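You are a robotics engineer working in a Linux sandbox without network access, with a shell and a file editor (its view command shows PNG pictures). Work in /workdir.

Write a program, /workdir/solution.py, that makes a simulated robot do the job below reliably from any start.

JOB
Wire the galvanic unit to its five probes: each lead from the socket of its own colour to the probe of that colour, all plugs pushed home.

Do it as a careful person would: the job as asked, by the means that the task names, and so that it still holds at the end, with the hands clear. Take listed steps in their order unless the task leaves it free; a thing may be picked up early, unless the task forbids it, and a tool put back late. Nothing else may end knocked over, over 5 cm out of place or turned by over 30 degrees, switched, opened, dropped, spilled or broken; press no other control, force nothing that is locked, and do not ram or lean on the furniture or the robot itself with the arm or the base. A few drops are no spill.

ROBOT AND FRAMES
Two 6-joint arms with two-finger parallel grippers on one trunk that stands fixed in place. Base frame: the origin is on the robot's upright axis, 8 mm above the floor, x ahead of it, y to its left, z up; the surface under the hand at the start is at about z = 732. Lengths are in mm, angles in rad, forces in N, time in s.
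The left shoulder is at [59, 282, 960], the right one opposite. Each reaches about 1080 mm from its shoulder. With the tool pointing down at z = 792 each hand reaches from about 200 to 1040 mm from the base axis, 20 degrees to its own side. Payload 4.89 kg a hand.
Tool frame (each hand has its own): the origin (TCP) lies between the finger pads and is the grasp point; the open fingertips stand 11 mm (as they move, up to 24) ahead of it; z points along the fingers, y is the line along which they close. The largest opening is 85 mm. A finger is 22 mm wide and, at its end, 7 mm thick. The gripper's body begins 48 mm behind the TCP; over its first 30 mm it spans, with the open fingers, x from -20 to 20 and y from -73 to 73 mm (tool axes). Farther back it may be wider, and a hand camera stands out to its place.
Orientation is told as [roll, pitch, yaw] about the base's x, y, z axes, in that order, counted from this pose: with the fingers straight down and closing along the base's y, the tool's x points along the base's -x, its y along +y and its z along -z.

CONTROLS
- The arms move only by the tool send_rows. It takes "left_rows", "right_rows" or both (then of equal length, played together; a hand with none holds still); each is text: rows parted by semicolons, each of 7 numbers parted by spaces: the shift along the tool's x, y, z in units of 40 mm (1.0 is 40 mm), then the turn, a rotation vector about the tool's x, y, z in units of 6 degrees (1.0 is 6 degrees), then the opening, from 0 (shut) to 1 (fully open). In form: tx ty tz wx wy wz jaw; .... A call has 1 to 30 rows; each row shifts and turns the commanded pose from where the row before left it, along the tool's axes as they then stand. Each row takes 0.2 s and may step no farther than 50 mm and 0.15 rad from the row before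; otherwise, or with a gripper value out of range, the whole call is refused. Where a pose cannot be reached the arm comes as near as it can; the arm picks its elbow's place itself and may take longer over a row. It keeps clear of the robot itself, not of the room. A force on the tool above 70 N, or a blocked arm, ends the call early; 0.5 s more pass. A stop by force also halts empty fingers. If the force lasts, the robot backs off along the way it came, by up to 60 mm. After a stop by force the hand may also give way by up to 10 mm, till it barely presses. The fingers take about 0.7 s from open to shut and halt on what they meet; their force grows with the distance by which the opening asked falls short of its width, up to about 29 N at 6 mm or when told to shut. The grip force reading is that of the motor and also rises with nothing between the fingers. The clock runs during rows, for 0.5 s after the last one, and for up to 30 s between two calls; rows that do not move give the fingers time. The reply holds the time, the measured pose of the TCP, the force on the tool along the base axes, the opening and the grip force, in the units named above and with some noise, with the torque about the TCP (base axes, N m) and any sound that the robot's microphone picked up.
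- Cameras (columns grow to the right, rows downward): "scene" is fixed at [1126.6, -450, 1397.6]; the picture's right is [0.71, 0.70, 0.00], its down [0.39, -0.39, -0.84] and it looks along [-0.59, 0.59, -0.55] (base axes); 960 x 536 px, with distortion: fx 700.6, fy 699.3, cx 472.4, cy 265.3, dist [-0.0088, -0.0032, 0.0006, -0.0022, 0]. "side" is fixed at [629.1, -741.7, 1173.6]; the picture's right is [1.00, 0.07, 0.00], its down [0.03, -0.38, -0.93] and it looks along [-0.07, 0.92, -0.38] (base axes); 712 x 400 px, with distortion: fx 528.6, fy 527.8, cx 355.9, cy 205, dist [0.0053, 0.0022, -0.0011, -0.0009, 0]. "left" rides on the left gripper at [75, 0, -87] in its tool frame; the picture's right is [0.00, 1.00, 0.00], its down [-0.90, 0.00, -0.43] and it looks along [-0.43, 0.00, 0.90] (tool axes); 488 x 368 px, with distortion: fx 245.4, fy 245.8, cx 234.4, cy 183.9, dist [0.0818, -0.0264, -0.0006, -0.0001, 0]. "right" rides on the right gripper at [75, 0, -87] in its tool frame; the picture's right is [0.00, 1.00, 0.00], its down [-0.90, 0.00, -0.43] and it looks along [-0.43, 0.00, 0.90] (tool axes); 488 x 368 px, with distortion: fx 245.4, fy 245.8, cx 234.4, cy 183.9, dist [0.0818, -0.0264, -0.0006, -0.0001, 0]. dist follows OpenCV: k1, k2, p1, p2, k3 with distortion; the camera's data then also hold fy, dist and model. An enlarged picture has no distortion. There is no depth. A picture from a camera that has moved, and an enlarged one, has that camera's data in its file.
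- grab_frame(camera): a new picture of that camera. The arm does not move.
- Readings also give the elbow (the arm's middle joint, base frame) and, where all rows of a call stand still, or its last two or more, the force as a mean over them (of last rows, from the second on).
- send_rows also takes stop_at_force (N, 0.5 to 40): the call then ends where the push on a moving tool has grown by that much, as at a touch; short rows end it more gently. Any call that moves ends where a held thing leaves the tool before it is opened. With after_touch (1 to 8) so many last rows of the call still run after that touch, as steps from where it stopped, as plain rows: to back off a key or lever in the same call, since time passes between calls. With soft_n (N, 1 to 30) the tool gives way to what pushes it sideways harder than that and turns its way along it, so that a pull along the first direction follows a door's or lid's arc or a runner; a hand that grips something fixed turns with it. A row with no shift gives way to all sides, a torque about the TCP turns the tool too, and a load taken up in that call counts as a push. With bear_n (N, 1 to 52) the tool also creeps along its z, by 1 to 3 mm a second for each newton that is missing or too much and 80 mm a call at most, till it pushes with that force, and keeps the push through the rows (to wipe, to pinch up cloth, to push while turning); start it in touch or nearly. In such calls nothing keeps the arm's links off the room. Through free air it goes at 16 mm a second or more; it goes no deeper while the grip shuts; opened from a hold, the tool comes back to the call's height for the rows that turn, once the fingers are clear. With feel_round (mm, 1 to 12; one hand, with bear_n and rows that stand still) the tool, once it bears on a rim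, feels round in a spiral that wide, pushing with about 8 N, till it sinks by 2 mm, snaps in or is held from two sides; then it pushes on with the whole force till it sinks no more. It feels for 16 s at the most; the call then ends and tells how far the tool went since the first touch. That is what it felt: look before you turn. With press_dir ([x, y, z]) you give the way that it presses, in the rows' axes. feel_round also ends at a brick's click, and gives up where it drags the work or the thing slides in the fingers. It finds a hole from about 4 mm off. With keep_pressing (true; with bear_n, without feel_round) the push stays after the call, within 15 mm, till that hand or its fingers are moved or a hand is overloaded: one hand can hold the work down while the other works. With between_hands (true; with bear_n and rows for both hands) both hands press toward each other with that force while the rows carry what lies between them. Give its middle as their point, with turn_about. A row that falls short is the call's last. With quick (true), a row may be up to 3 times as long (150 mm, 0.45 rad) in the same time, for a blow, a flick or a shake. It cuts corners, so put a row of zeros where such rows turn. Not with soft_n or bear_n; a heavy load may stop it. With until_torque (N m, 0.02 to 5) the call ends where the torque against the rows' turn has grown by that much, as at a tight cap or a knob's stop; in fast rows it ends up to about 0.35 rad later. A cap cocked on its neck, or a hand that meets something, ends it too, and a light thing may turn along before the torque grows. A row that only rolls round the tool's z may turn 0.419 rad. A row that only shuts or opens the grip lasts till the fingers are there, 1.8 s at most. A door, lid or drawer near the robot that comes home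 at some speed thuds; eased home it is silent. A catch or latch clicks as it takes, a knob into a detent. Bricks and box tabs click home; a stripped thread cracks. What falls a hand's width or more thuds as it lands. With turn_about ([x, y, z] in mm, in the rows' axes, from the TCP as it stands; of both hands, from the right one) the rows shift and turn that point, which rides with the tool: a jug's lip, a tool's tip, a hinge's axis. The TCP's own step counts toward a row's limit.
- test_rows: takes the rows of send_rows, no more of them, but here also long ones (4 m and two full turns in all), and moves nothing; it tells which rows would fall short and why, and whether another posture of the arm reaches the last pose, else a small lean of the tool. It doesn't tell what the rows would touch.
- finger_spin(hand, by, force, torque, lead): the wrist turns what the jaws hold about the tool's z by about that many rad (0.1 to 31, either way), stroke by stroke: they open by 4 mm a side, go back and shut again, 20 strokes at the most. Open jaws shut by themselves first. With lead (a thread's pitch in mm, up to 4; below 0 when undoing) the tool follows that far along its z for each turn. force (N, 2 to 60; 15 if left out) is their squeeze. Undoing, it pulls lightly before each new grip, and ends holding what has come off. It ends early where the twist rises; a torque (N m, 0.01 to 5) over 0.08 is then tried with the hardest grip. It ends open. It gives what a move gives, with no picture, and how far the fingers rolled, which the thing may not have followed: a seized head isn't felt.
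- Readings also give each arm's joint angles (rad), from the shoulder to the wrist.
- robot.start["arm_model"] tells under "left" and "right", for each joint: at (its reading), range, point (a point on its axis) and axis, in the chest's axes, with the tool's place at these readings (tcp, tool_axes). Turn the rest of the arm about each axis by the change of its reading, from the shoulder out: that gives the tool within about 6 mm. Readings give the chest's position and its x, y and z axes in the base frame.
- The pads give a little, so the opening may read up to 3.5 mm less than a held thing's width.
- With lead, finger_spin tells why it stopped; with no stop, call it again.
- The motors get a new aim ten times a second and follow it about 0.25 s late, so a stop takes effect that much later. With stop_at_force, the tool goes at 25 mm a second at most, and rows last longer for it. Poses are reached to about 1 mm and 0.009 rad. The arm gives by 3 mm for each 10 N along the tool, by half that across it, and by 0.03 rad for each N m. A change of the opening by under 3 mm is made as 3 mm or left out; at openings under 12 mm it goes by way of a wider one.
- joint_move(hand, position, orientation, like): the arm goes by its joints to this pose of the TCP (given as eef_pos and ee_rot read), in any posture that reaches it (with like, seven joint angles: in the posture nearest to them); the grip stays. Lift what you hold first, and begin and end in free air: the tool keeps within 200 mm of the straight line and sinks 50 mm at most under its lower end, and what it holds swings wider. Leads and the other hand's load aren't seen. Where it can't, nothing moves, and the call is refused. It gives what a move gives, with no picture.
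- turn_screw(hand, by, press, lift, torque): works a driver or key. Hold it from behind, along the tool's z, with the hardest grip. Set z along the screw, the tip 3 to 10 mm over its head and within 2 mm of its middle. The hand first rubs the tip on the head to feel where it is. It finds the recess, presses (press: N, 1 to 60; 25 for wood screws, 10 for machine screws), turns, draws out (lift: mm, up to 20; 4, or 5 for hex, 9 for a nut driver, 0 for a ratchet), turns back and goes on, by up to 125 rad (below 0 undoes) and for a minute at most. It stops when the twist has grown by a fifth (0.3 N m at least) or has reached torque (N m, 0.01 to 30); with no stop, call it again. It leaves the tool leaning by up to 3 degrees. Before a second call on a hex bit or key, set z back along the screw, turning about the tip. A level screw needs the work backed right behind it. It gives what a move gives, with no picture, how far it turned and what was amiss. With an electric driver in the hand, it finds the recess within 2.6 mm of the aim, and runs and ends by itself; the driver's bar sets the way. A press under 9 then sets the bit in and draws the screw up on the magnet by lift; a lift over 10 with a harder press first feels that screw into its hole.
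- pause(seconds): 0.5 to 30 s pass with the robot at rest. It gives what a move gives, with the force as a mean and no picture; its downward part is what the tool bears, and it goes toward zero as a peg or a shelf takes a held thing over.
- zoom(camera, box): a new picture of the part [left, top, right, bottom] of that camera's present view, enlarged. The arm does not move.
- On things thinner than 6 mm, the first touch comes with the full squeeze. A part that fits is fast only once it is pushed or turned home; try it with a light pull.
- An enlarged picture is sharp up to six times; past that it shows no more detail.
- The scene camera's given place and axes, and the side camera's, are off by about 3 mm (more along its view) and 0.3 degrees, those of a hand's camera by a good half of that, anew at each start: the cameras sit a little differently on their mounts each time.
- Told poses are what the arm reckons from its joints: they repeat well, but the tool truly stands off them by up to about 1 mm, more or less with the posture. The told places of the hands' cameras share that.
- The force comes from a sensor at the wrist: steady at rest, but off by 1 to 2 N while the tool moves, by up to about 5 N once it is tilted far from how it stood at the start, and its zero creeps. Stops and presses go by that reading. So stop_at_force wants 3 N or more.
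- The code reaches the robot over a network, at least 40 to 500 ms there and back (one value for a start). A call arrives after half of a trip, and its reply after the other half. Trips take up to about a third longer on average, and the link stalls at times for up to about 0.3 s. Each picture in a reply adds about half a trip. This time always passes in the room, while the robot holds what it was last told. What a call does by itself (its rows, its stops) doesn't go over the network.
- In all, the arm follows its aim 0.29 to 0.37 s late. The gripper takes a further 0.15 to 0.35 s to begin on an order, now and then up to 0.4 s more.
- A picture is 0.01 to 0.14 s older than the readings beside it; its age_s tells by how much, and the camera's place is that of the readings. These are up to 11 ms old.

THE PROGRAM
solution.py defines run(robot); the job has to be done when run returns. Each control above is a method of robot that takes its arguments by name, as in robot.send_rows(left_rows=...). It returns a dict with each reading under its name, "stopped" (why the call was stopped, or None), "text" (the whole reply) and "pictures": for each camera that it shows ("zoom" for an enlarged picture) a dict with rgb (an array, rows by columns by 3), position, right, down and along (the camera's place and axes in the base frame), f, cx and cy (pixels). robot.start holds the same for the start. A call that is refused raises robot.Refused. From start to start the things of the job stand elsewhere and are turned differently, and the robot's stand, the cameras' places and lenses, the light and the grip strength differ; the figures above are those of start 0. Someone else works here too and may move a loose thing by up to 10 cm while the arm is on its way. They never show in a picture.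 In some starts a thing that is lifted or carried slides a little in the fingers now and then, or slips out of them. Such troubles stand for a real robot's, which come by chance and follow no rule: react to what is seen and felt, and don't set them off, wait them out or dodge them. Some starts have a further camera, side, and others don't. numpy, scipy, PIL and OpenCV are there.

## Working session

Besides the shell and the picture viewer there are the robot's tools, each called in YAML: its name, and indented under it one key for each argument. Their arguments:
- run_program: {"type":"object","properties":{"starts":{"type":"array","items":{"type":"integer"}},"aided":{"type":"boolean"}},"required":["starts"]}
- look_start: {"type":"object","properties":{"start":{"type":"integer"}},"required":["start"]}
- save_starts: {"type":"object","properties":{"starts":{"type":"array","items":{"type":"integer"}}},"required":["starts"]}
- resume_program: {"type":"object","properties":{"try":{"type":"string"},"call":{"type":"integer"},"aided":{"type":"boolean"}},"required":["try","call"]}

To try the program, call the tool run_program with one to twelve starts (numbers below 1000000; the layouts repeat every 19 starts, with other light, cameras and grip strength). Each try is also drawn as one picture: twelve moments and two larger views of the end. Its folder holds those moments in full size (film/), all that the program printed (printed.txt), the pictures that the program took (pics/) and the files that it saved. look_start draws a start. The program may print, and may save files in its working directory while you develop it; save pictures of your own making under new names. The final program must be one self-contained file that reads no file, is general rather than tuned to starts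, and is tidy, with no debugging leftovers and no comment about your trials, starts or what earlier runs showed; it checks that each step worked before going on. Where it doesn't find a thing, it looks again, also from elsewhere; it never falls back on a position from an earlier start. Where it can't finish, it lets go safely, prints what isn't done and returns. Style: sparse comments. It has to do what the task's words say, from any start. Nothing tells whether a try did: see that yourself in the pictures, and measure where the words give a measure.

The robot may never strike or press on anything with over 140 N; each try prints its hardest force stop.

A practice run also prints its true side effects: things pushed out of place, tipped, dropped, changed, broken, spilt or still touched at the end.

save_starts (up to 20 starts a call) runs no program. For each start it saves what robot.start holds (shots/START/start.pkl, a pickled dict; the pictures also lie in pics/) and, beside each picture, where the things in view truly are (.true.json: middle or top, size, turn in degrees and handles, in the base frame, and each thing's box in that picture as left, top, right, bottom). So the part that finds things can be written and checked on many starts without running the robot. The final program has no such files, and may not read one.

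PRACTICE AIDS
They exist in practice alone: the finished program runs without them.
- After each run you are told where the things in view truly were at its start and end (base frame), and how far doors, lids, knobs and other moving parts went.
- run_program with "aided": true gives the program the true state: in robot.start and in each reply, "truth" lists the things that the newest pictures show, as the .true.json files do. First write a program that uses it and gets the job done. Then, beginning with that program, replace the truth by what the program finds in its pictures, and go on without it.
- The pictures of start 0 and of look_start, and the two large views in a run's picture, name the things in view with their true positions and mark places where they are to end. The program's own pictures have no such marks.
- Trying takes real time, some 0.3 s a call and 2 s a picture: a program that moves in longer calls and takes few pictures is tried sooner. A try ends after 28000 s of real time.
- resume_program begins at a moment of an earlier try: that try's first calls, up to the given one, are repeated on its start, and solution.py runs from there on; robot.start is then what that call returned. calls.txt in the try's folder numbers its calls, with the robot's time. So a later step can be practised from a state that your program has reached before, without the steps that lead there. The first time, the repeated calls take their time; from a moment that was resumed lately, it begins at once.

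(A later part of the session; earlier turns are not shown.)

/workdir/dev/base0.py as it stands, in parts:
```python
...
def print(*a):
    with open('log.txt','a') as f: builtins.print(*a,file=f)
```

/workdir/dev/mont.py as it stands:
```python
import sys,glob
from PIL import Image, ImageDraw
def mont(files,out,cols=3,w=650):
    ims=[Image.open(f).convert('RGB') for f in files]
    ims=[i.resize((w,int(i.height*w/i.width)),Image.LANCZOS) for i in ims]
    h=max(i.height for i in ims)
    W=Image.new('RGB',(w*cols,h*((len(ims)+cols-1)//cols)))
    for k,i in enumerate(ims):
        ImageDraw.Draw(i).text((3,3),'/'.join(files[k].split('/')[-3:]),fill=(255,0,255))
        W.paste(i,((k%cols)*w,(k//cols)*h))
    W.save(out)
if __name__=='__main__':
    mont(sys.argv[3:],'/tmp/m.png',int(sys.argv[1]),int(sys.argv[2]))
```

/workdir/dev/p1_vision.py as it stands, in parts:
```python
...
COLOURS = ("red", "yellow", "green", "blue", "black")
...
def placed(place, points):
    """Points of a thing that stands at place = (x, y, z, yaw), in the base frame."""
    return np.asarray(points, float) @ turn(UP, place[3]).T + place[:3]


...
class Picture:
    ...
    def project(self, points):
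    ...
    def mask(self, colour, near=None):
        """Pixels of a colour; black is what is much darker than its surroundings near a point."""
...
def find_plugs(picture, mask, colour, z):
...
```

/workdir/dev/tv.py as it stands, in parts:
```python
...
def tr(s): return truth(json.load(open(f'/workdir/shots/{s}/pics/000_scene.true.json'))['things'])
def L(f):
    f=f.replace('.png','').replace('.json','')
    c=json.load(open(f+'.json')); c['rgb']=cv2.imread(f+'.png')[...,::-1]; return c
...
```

View /tmp/m.png

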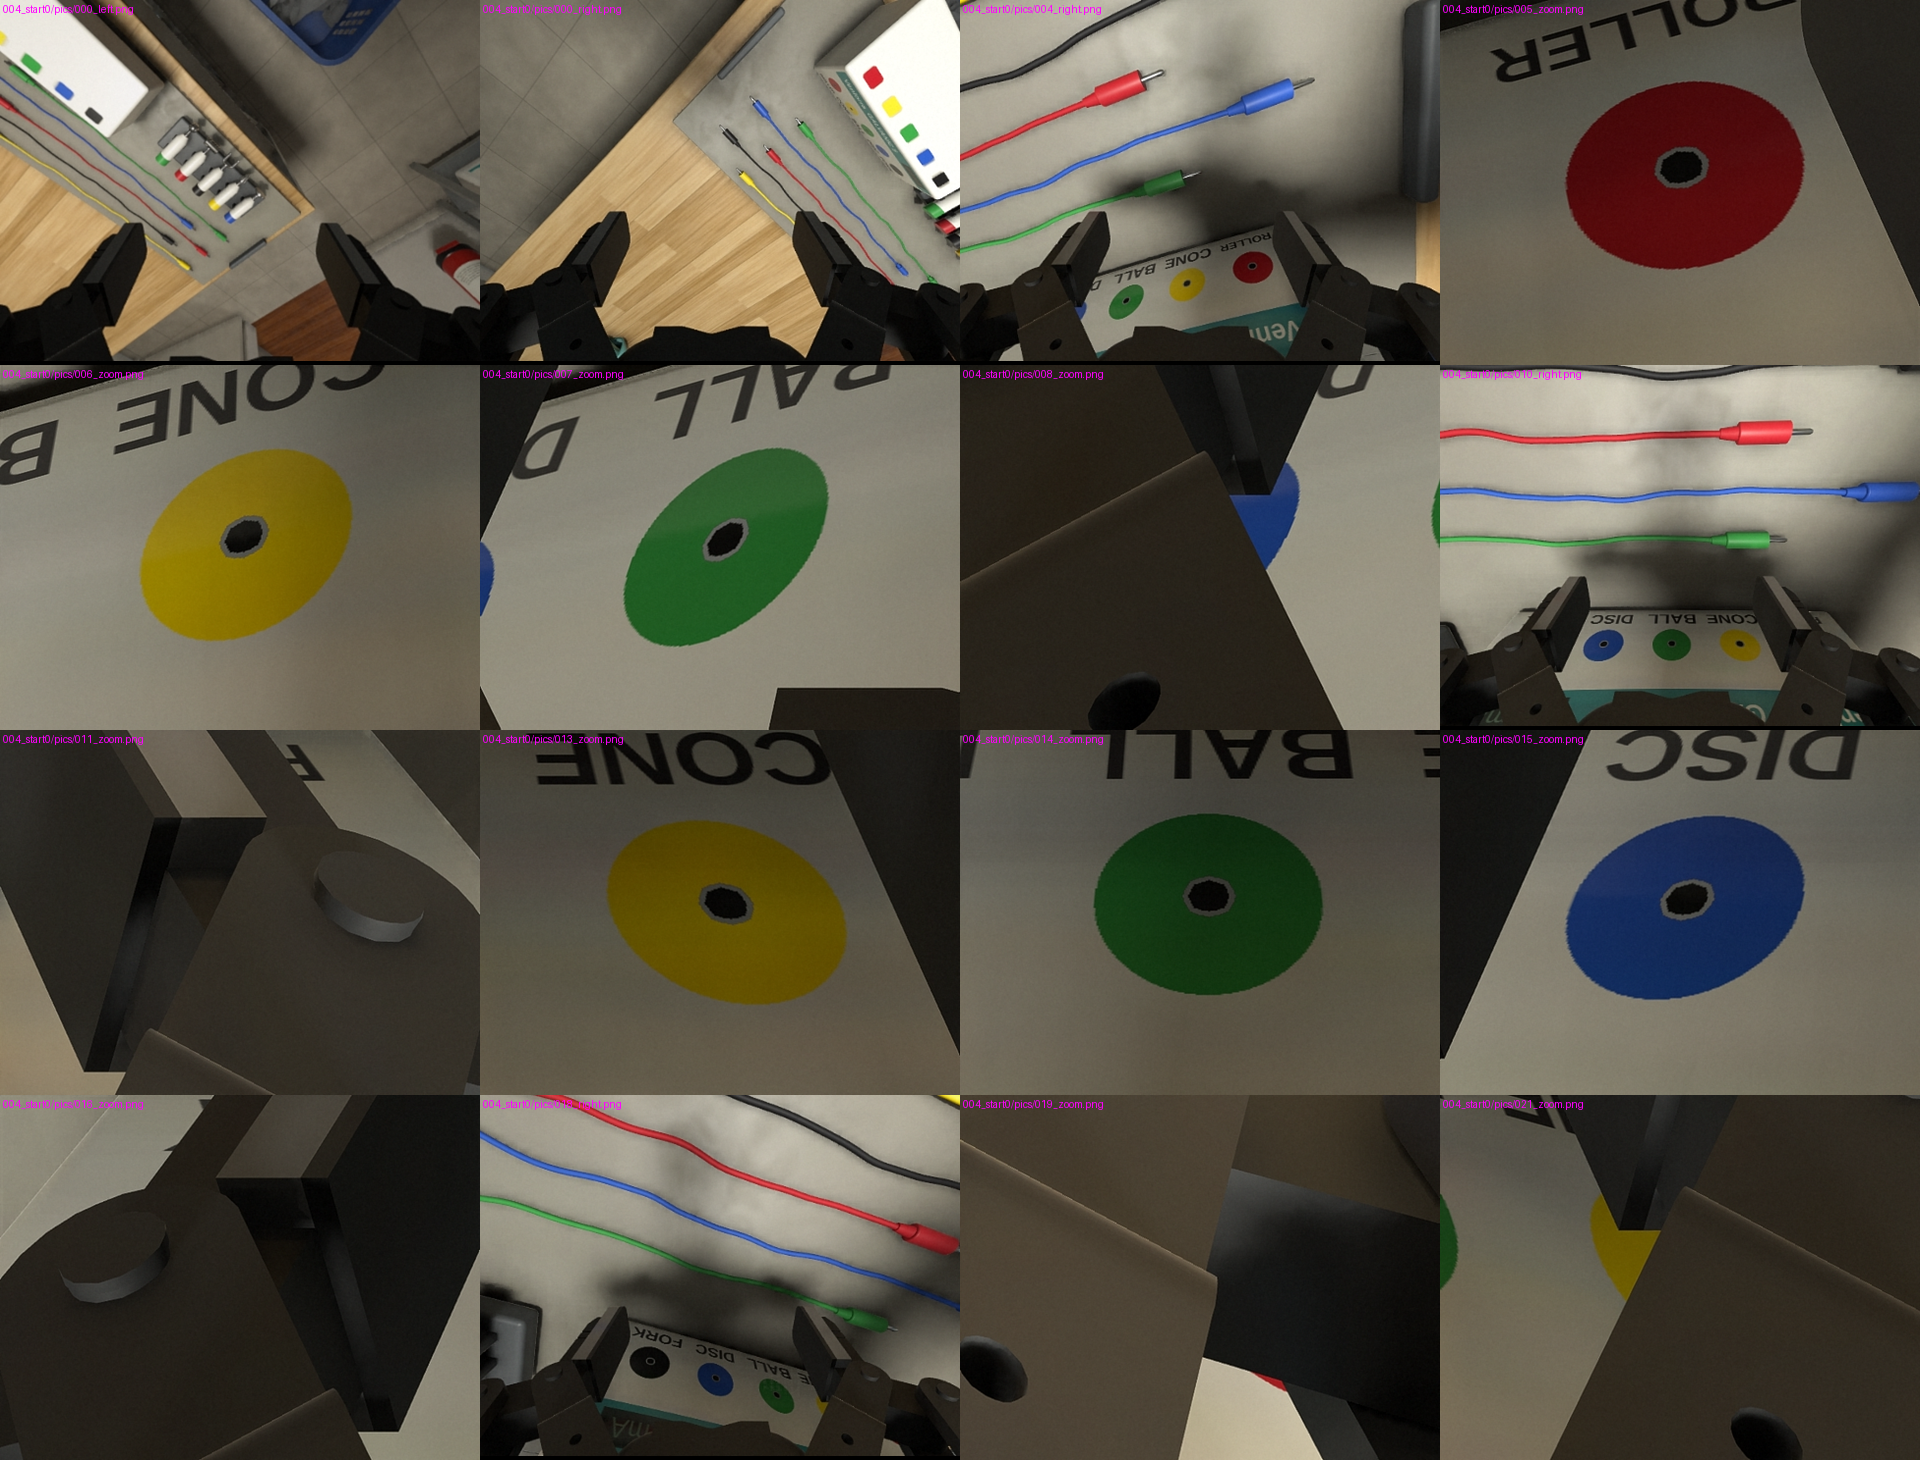

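```bash
cd /workdir && python3 dev/mont.py 3 500 runs/005_start0/pics/013_zoom.png runs/005_start0/pics/041_right.png runs/005_start0/pics/043_zoom.png runs/005_start6/pics/013_zoom.png runs/002_start0/pics/006_right.png runs/002_start0/pics/014_left.png; sed -n '/^def run/,$p' runs/005_start0/solution.py; cat runs/005_start0/pics/013_zoom.json; cut -c1-220 runs/005_start0/log.txt | head -50
```

```text
def run(robot):
    b=B(robot)
    pl=np.array([t['centre'] for t in robot.start['truth'] if 'plug' in t['name']])
    u=unit((pl[1::2]-pl[::2]).mean(0)*[1,1,0]); v=np.cross(Z,u); O=pl.mean(0)+141.9*u+181.1*v-6.3*Z; M=np.array([u,v,Z]); print(O,u)
    def st(h,T): print('     AT',(M@(b.pose(h)[0]-T)).round(1),'F',(M@np.array(b.r.get(h+'_mean force',b.r[h+'_ft_force']))).round(1),'T',(M@np.array(b.r[h+'_ft_torque'])).round(2),'other',(M@(b.pose('left')[0]-O)).round(1),(M@np.array(b.r['left_ft_force'])).round(1))
    Bk=O-300*u+53*v+60*Z; Rb=frame(-v,60)
    b.move('left',Bk+v*50+Z*100,Rb,jaw=0); b.move('left',Bk+v*35,Rb); b.move('left',Bk+v*20,Rb,step=1,stop_at_force=3)
    h='right'; P=pl[4]; d=-u; S=O-300*u-53*v+40*Z; t=10
    G=P-d*10
    b.move(h,G+Z*60,frame(d,t),jaw=26)
    b.move(h,G+Z*24,frame(d,t))
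    b.move(h,G+Z*12,frame(d,t),step=1,stop_at_force=4)
    z=b.pose(h)[0][2]; print('touch',z-O[2])
    G[2]=z+1
    b.move(h,G,frame(d,t)); b.move(h,jaw=0); G[2]=b.pose(h)[0][2]
    b.move(h,G+Z*35,frame(d,t))
    b.zoom(h,[195,170,277,232],'held')
    T=S+Z*(G[2]-O[2]-6.0)-22*v
    b.move(h,T-v*30,frame(v,t),step=20); b.move(h,T-v*18,frame(v,t))
    for k in range(13):
        extra(b.move(h,T-v*(14-2*k),frame(v,t),hold=2,v=False)); st(h,T)
    tr(b,['red plug','holder','unit'])
    for k in range(3):
        extra(b.move(h,T-v*(-6+3*k),frame(v,t),hold=2,v=False)); st(h,T)
    extra(b.move(h,jaw=26)); b.move(h,b.pose(h)[0]+Z*30-v*20)
    b.move(h,S-v*45+Z*40,frame(v,25))
    c=b.grab(h,'x');  x,y=proj(c,S)
    b.zoom(h,[x-41,y-31,x+41,y+31],h+'3')
{"position": [545.3, -159.4, 904.1], "right": [-0.692, 0.7219, 0.0002], "down": [0.6961, 0.6674, 0.2646], "along": [0.1908, 0.1833, -0.9643], "f": 1463.4, "cx": 234.4, "cy": 84.5, "age_s": 0.014}[708.25499065 250.28388003 742.7       ] [0.72050221 0.69345264 0.        ]
left t 4.8 err [ 0.02 -0.16  0.4 ] [ 0.05  0.05 -0.  ] F [1.1, 2.5, -1.9] open 0.0 23.7 None real 2.4
left t 6.4 err [-0.58 -0.35  0.2 ] [ 0.05  0.05 -0.12] F [0.8, 2.7, -0.7] open 0.0 23.2 None real 0.8
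left t 9.7 err [-3.48  3.36 -0.5 ] [ 0.05  0.05 -0.  ] F [1.6, 3.3, -2.1] open 0.0 23.7 stopped in row 13 (left hand): the force on the tool changed by as much as was asked; the commanded pose now lies on the row's line,
right t 12.3 err [ 0.19 -0.23 -0.5 ] [-0.22  0.23 -0.02] F [0.7, 0.1, 0.6] open 25.6 0.0 None real 2.1
right t 13.6 err [ 0.59 -0.23  0.3 ] [-0.14  0.14 -0.13] F [0.5, 1.1, 0.2] open 25.6 0.0 None real 1.4
right t 15.9 err [ 0.59 -0.33  7.6 ] [-0.06  0.06 -0.02] F [0.4, 0.7, 1.5] open 25.6 0.5 stopped in row 8 (right hand): the force on the tool changed by as much as was asked; the commanded pose now lies on the row's line
touch 25.899999999999977
right t 17.1 err [ 0.69 -0.53  0.2 ] [-0.06  0.06 -0.02] F [1.3, 0.7, 0.5] open 25.6 0.0 None real 1.2
right t 18.8 err [ 0.69 -0.53  0.2 ] [-0.06  0.06 -0.02] F [1.0, 1.0, 0.7] open 11.6 28.7 None real 1.7
right t 20.0 err [-0.21 -0.13 -0.2 ] [-0.06  0.06 -0.02] F [0.6, 0.7, 0.5] open 11.6 28.7 None real 2.5
right t 24.1 err [ 0.08  0.   -0.1 ] [-0.1   0.14  0.  ] F [-0.2, 0.1, -0.8] open 12.0 29.0 None real 7.9
right t 25.3 err [ 0.1  -0.54 -0.3 ] [-0.1   0.14  0.  ] F [0.5, 0.2, -0.6] open 12.0 28.2 None real 2.5
     AT [ -0.2 -14.2  -0.2] F [ 0.1 -0.2 -0.8] T [ 0.08 -0.05  0.  ] other [-300.    77.8   59.4] [ 3.5  0.1 -1.9]
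     AT [ -0.3 -12.6   0. ] F [ 0.2 -1.6  0.2] T [ 0.06 -0.03 -0.02] other [-300.    77.8   59.4] [ 3.3  0.3 -1.8]
     AT [ -0.1 -11.5   0. ] F [ 0.5 -3.6 -0.1] T [-0.03  0.04  0.01] other [-300.1   77.9   59.4] [ 3.3  0.4 -1.3]
     AT [  0.  -10.6   0.1] F [ 0.1 -5.9 -0.4] T [-0.18  0.01  0.02] other [-300.1   77.9   59.4] [ 3.5  0.5 -1.6]
     AT [ 0.1 -7.7  0.1] F [ 0.3 -4.6 -0.9] T [-0.13 -0.07 -0.01] other [-300.    77.8   59.4] [ 3.4  0.3 -1.6]
     AT [-0.2 -6.9  0.4] F [-0.3 -7.5 -1. ] T [-0.15 -0.07  0.01] other [-300.    77.8   59.4] [ 3.4  0.8 -1.4]
     AT [ 0.2 -6.   0.3] F [ -0.3 -11.1  -1.6] T [-0.23 -0.04  0.01] other [-300.1   77.9   59.4] [ 3.3  1.3 -1.5]
     AT [ 0.2 -5.4  0.4] F [ -0.3 -13.9  -1.8] T [-0.35 -0.08 -0.01] other [-300.1   77.9   59.4] [ 3.3  1.4 -1.7]
     AT [ 0.1 -4.9  0.6] F [ -0.3 -16.4  -2.3] T [-0.44 -0.06  0.  ] other [-300.1   77.9   59.4] [ 3.5  1.6 -1.4]
     AT [ 0.3 -2.5  1.2] F [ -1.5 -17.6  -1.5] T [-0.32  0.07  0.08] other [-299.9   79.5   59.9] [ 2.4  7.1 -0.2]
     AT [ 0.2 -2.5  1.2] F [ -0.4 -20.6  -0.8] T [-0.38  0.01  0.05] other [-299.9   79.5   59.9] [ 3.   7.1 -0.1]
   TEXT ['heard: snap']
     AT [0.1 1.7 1.1] F [  0.4 -17.5  -2.7] T [-0.35  0.    0.01] other [-299.9   80.2   60.4] [ 2.9 10.1  1.3]
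     AT [-0.   2.9  1.1] F [  0.2 -19.3  -2.8] T [-0.31 -0.01  0.02] other [-300.2   80.6   60.6] [ 3.2 11.6  1.4]
   TRUTH [('red plug', [536.0, -3.0, 784.0], 33.0, 88), ('red plug', [923.0, 203.0, 750.0], -45.0, 90), ('galvanic unit', [491.0, 44.0, 795.0], 44.0, 0)]
     AT [0.  2.8 0.9] F [ 0.6 -9.7 -2.4] T [-0.16 -0.05 -0.01] other [-300.2   80.6   60.6] [ 3.4 11.7  1.8]
     AT [0.1 2.5 0.6] F [ 0.5 -2.1 -1.8] T [-0.05 -0.01  0.  ] other [-300.2   80.6   60.6] [ 2.8 10.3  1.6]
     AT [0.1 2.3 0.3] F [ 0.4  5.8 -0.8] T [ 0.17 -0.03 -0.01] other [-300.2   80.6   60.6] [3.  9.9 0.9]
right t 53.8 err [-1.61  1.79  0.4 ] [0.19 0.42 0.12] F [-0.1, 0.1, -0.6] open 25.6 0.1 None real 2.9
right t 55.0 err [-0.27  0.41  0.2 ] [-0.14  0.02  0.11] F [-0.5, 1.4, -0.2] open 25.6 0.0 None real 1.4
right t 56.6 err [-0.06  0.06  0.5 ] [-0.24  0.06 -0.22] F [-0.2, -0.4, -1.1] open 25.6 0.1 None real 2.1
```

View /tmp/m.png

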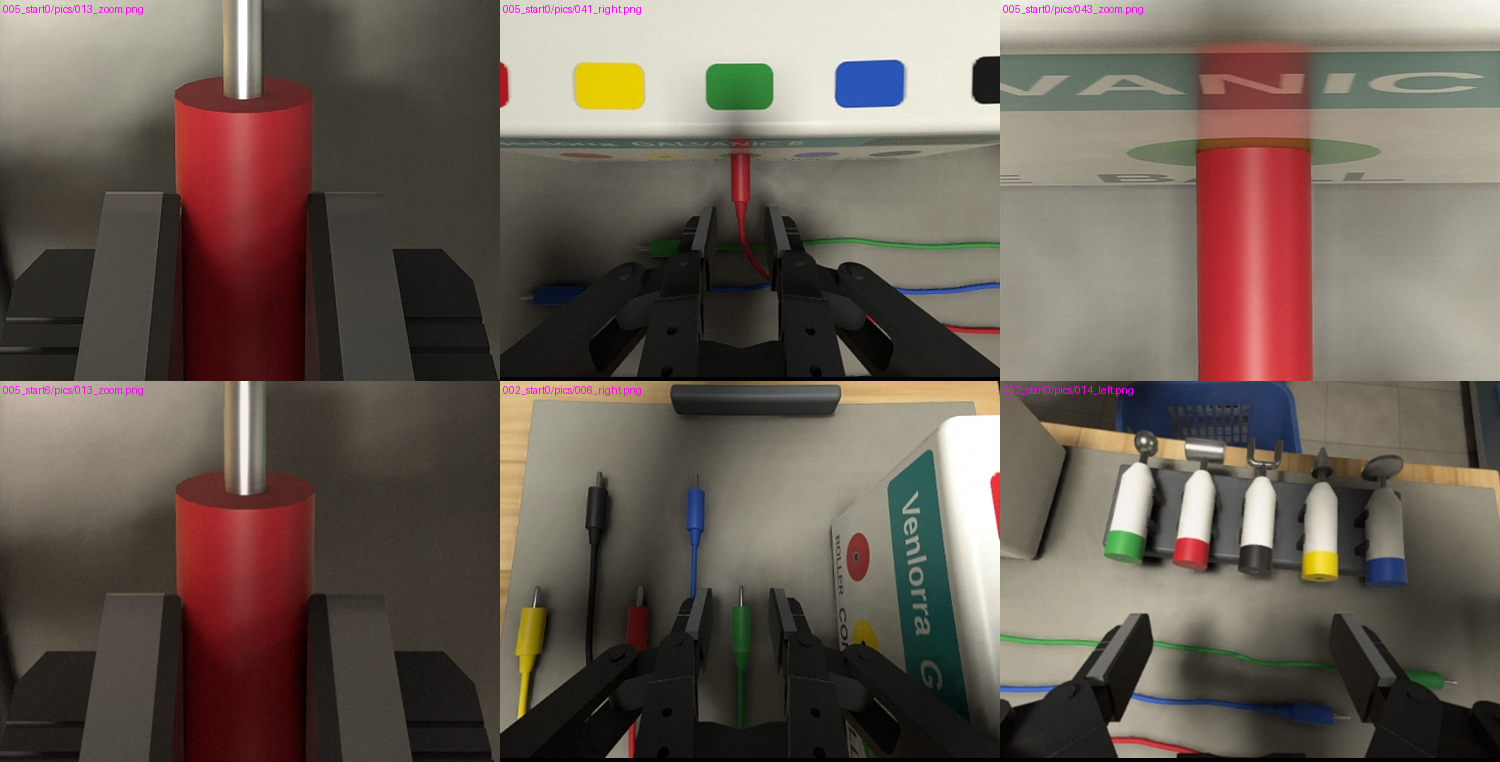

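```bash
cd /workdir && cut -c1-330 runs/006_start4/log.txt | head -20; cat > dev/tp.py <<'EOF'
from tv import *
import glob
ims=[]
for f in ['runs/004_start0/pics/000_left','runs/004_start0/pics/000_right','runs/004_start0/pics/004_right','runs/002_start0/pics/006_right','runs/004_start6/pics/000_right','runs/004_start10/pics/000_right']:
    s=int(f.split('start')[1].split('/')[0]); O,u,v,pl=tr(s)
    P=Picture(L(f)); im=cv2.resize((P.rgb[...,::-1]*255).astype(np.uint8),None,fx=1.3,fy=1.3)
    for col in COLOURS:
        m=P.mask(col,pl.mean(0))
        for p in find_plugs(P,m,col,O[2]):
            a,b=(P.project(placed(p.place,[(-28,0,0),(14,0,0)]))*1.3).astype(int)
            cv2.arrowedLine(im,tuple(a),tuple(b),(255,0,255),1); cv2.putText(im,'%s%.2f'%(col[:3],p.score),tuple(b),0,0.4,(0,255,255),1)
    ims.append(im)
cv2.imwrite('/tmp/m.png',np.vstack([np.hstack(ims[:3]),np.hstack(ims[3:])]))
EOF
python3 dev/tp.py
```

```text
right t 3.1 err [-0.5  0.3  0.1] [ 0.03  0.19 -0.04] F [-0.1, 0.4, -0.3] open 12.1 0.0 None real 1.9
right t 7.4 err [-0.2  0.2  0.4] [-0.01 -0.17  0.26] F [-0.2, 0.5, -0.4] open 0.0 27.1 None real 2.7
right t 9.9 err [-0.2  0.1  0.3] [-0.01 -0.17  0.26] F [0.3, 0.3, -0.4] open 26.0 0.0 None real 1.4
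right t 12.1 err [-0.3 -0.3 -0.1] [ 0.   -0.23  0.23] F [0.3, 0.4, 0.0] open 0.0 27.7 None real 1.6
left t 14.0 err [-0.6 -0.5 -0.2] [ 0.   -0.23  0.  ] F [0.2, 0.2, 0.2] open 0.0 27.4 None real 1.4
TEST [   0. -100.    0.] {'stopped': None, 'text': 'every row is in reach', 'every row is in reach': ''}
TEST [   0. -300.    0.] {'stopped': None, 'text': 'left hand would fall short: row 1 (row 1: the arm would meet the other arm; short by 80.0 mm and 0.0 rad; no clear posture reaches the last pose from here; it does with the tool turned by [-0.524, 0.0, 0.0] rad about the base axes)', 'left hand would fall short': 'row 1 (row 1:
left t 18.2 err [ 2.7 94.8  0.6] [-5.21 -0.51 -0.2 ] F [-1.3, 53.5, 1.0] open 0.0 27.3 None real 2.9
   TEXT ['left hand out of reach, approached as far as the arm can: row 15 (row 15: the arm would meet the other arm; short by 6.0 mm and 0.0 rad)']
(array([ 602.7,   -5.2, 1000.6]), array([[-0.999955  ,  0.00380544,  0.00868998],
       [ 0.00299987,  0.99585542, -0.09090094],
       [-0.00899988, -0.09087078, -0.99582202]]))
left t 19.8 err [-0.5 80.5  0. ] [-0.17  0.    0.  ] F [-0.4, -0.6, -0.4] open 0.0 27.7 None real 1.5
[ 599.5   80.5 1000. ]
left t 23.1 err [0.1 0.3 0. ] [ 0.   0.  -0.1] F [-0.5, -0.3, 0.0] open 0.0 27.3 None real 2.6
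right t 26.5 err [ 0.  -0.1 -0.1] [-0.11  0.11  0.16] F [-0.1, 0.0, -0.1] open 0.0 27.9 None real 2.2
TEST [   0. -300.    0.] {'stopped': None, 'text': 'left hand would fall short: row 1 (row 1: the arm would meet the other arm; short by 81.0 mm and 0.0 rad; no clear posture reaches the last pose from here; it does with the tool turned by [-0.367, -0.367, 0.0] rad about the base axes)', 'left hand would fall short': 'row 1 (row
left t 32.3 err [0.2 0.2 0.2] [-0.11  0.   -0.3 ] F [0.1, 0.2, 0.2] open 0.0 27.6 None real 3.7
right t 33.2 err [ 0.  -0.1  0. ] [-0.11  0.11  0.39] F [0.2, 0.3, 0.1] open 0.0 27.0 None real 1.0
TEST [   0. -300.    0.] {'stopped': None, 'text': 'left hand would fall short: row 1 (row 1: the arm would meet the other arm; short by 81.0 mm and 0.0 rad; no clear posture reaches the last pose from here; it does with the tool turned by [-0.367, -0.367, 0.0] rad about the base axes)', 'left hand would fall short': 'row 1 (row
```

View /tmp/m.png

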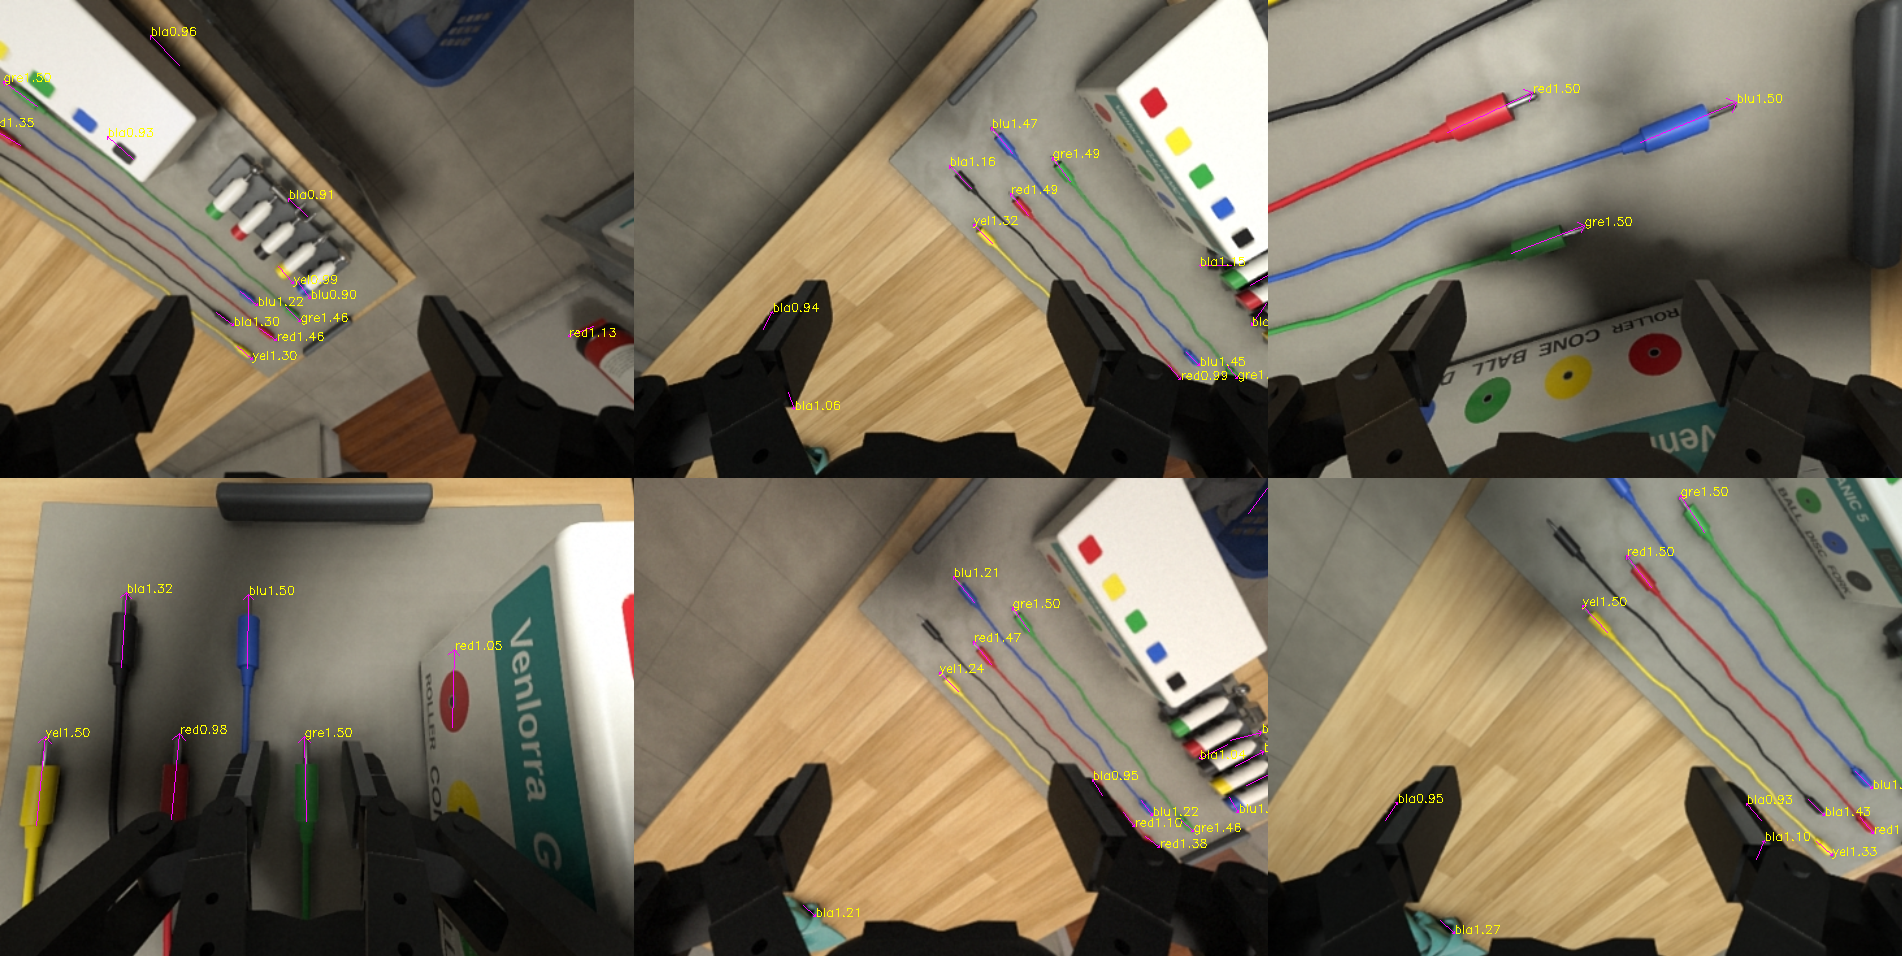

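```bash
cd /workdir && cat > /tmp/a.py <<'EOF'
import sys; sys.path.insert(0,'/workdir/dev')
from tv import *
rows=[]
for s in range(0,18):
    d=pickle.load(open(f'shots/{s}/start.pkl','rb')); O,u,v,pl=tr(s)
    P=Picture(d['pictures']['right']); c=P.project(pl[6]).astype(int)
    if not(30<c[0]<458 and 30<c[1]<338): continue
    m=P.mask('black',pl[6]); sl=np.s_[c[1]-25:c[1]+25,c[0]-25:c[0]+25]
    rows.append(cv2.resize(np.vstack([P.rgb[sl][...,::-1]*255,np.dstack([m[sl]*255]*3)]).astype(np.uint8),None,fx=3,fy=3,interpolation=0))
cv2.imwrite('/tmp/m.png',np.hstack(rows))
print([x['name'] for x in json.load(open('shots/0/pics/000_scene.true.json'))['things']])
EOF
python3 /tmp/a.py
```

```text
['yellow lead', 'yellow plug', 'yellow plug', 'black lead', 'black plug', 'black plug', 'red lead', 'red plug', 'red plug', 'blue lead', 'blue plug', 'blue plug', 'green lead', 'green plug', 'green plug', 'probe holder']
```

View /tmp/m.png

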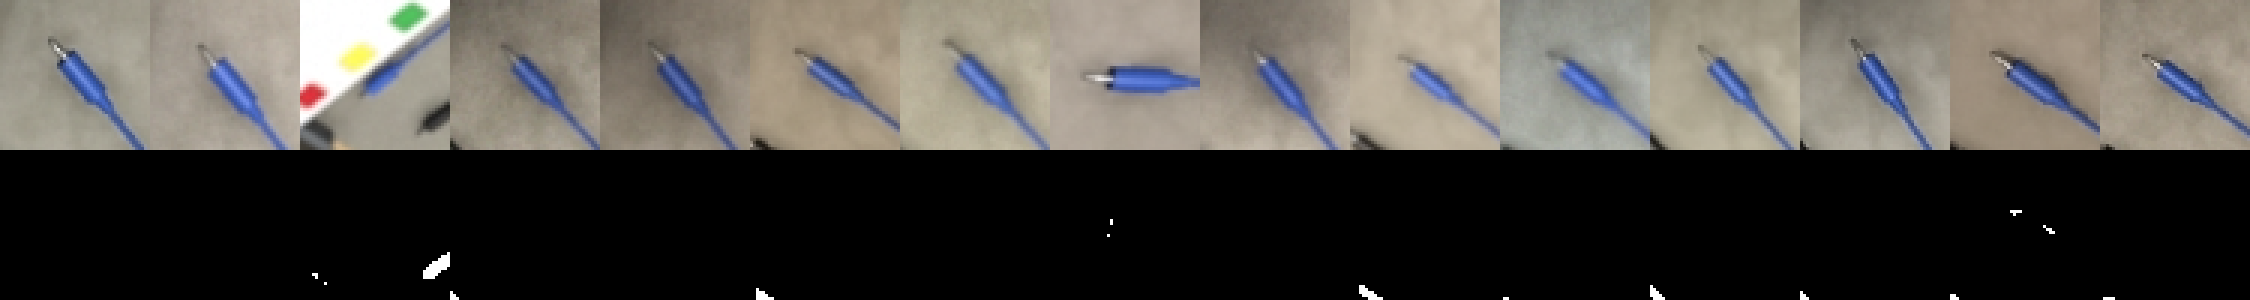

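```bash
cd /workdir && sed -i 's/pl\[6\]/pl[2]/g' /tmp/a.py && python3 /tmp/a.py >/dev/null
```

```text
(no output)
```

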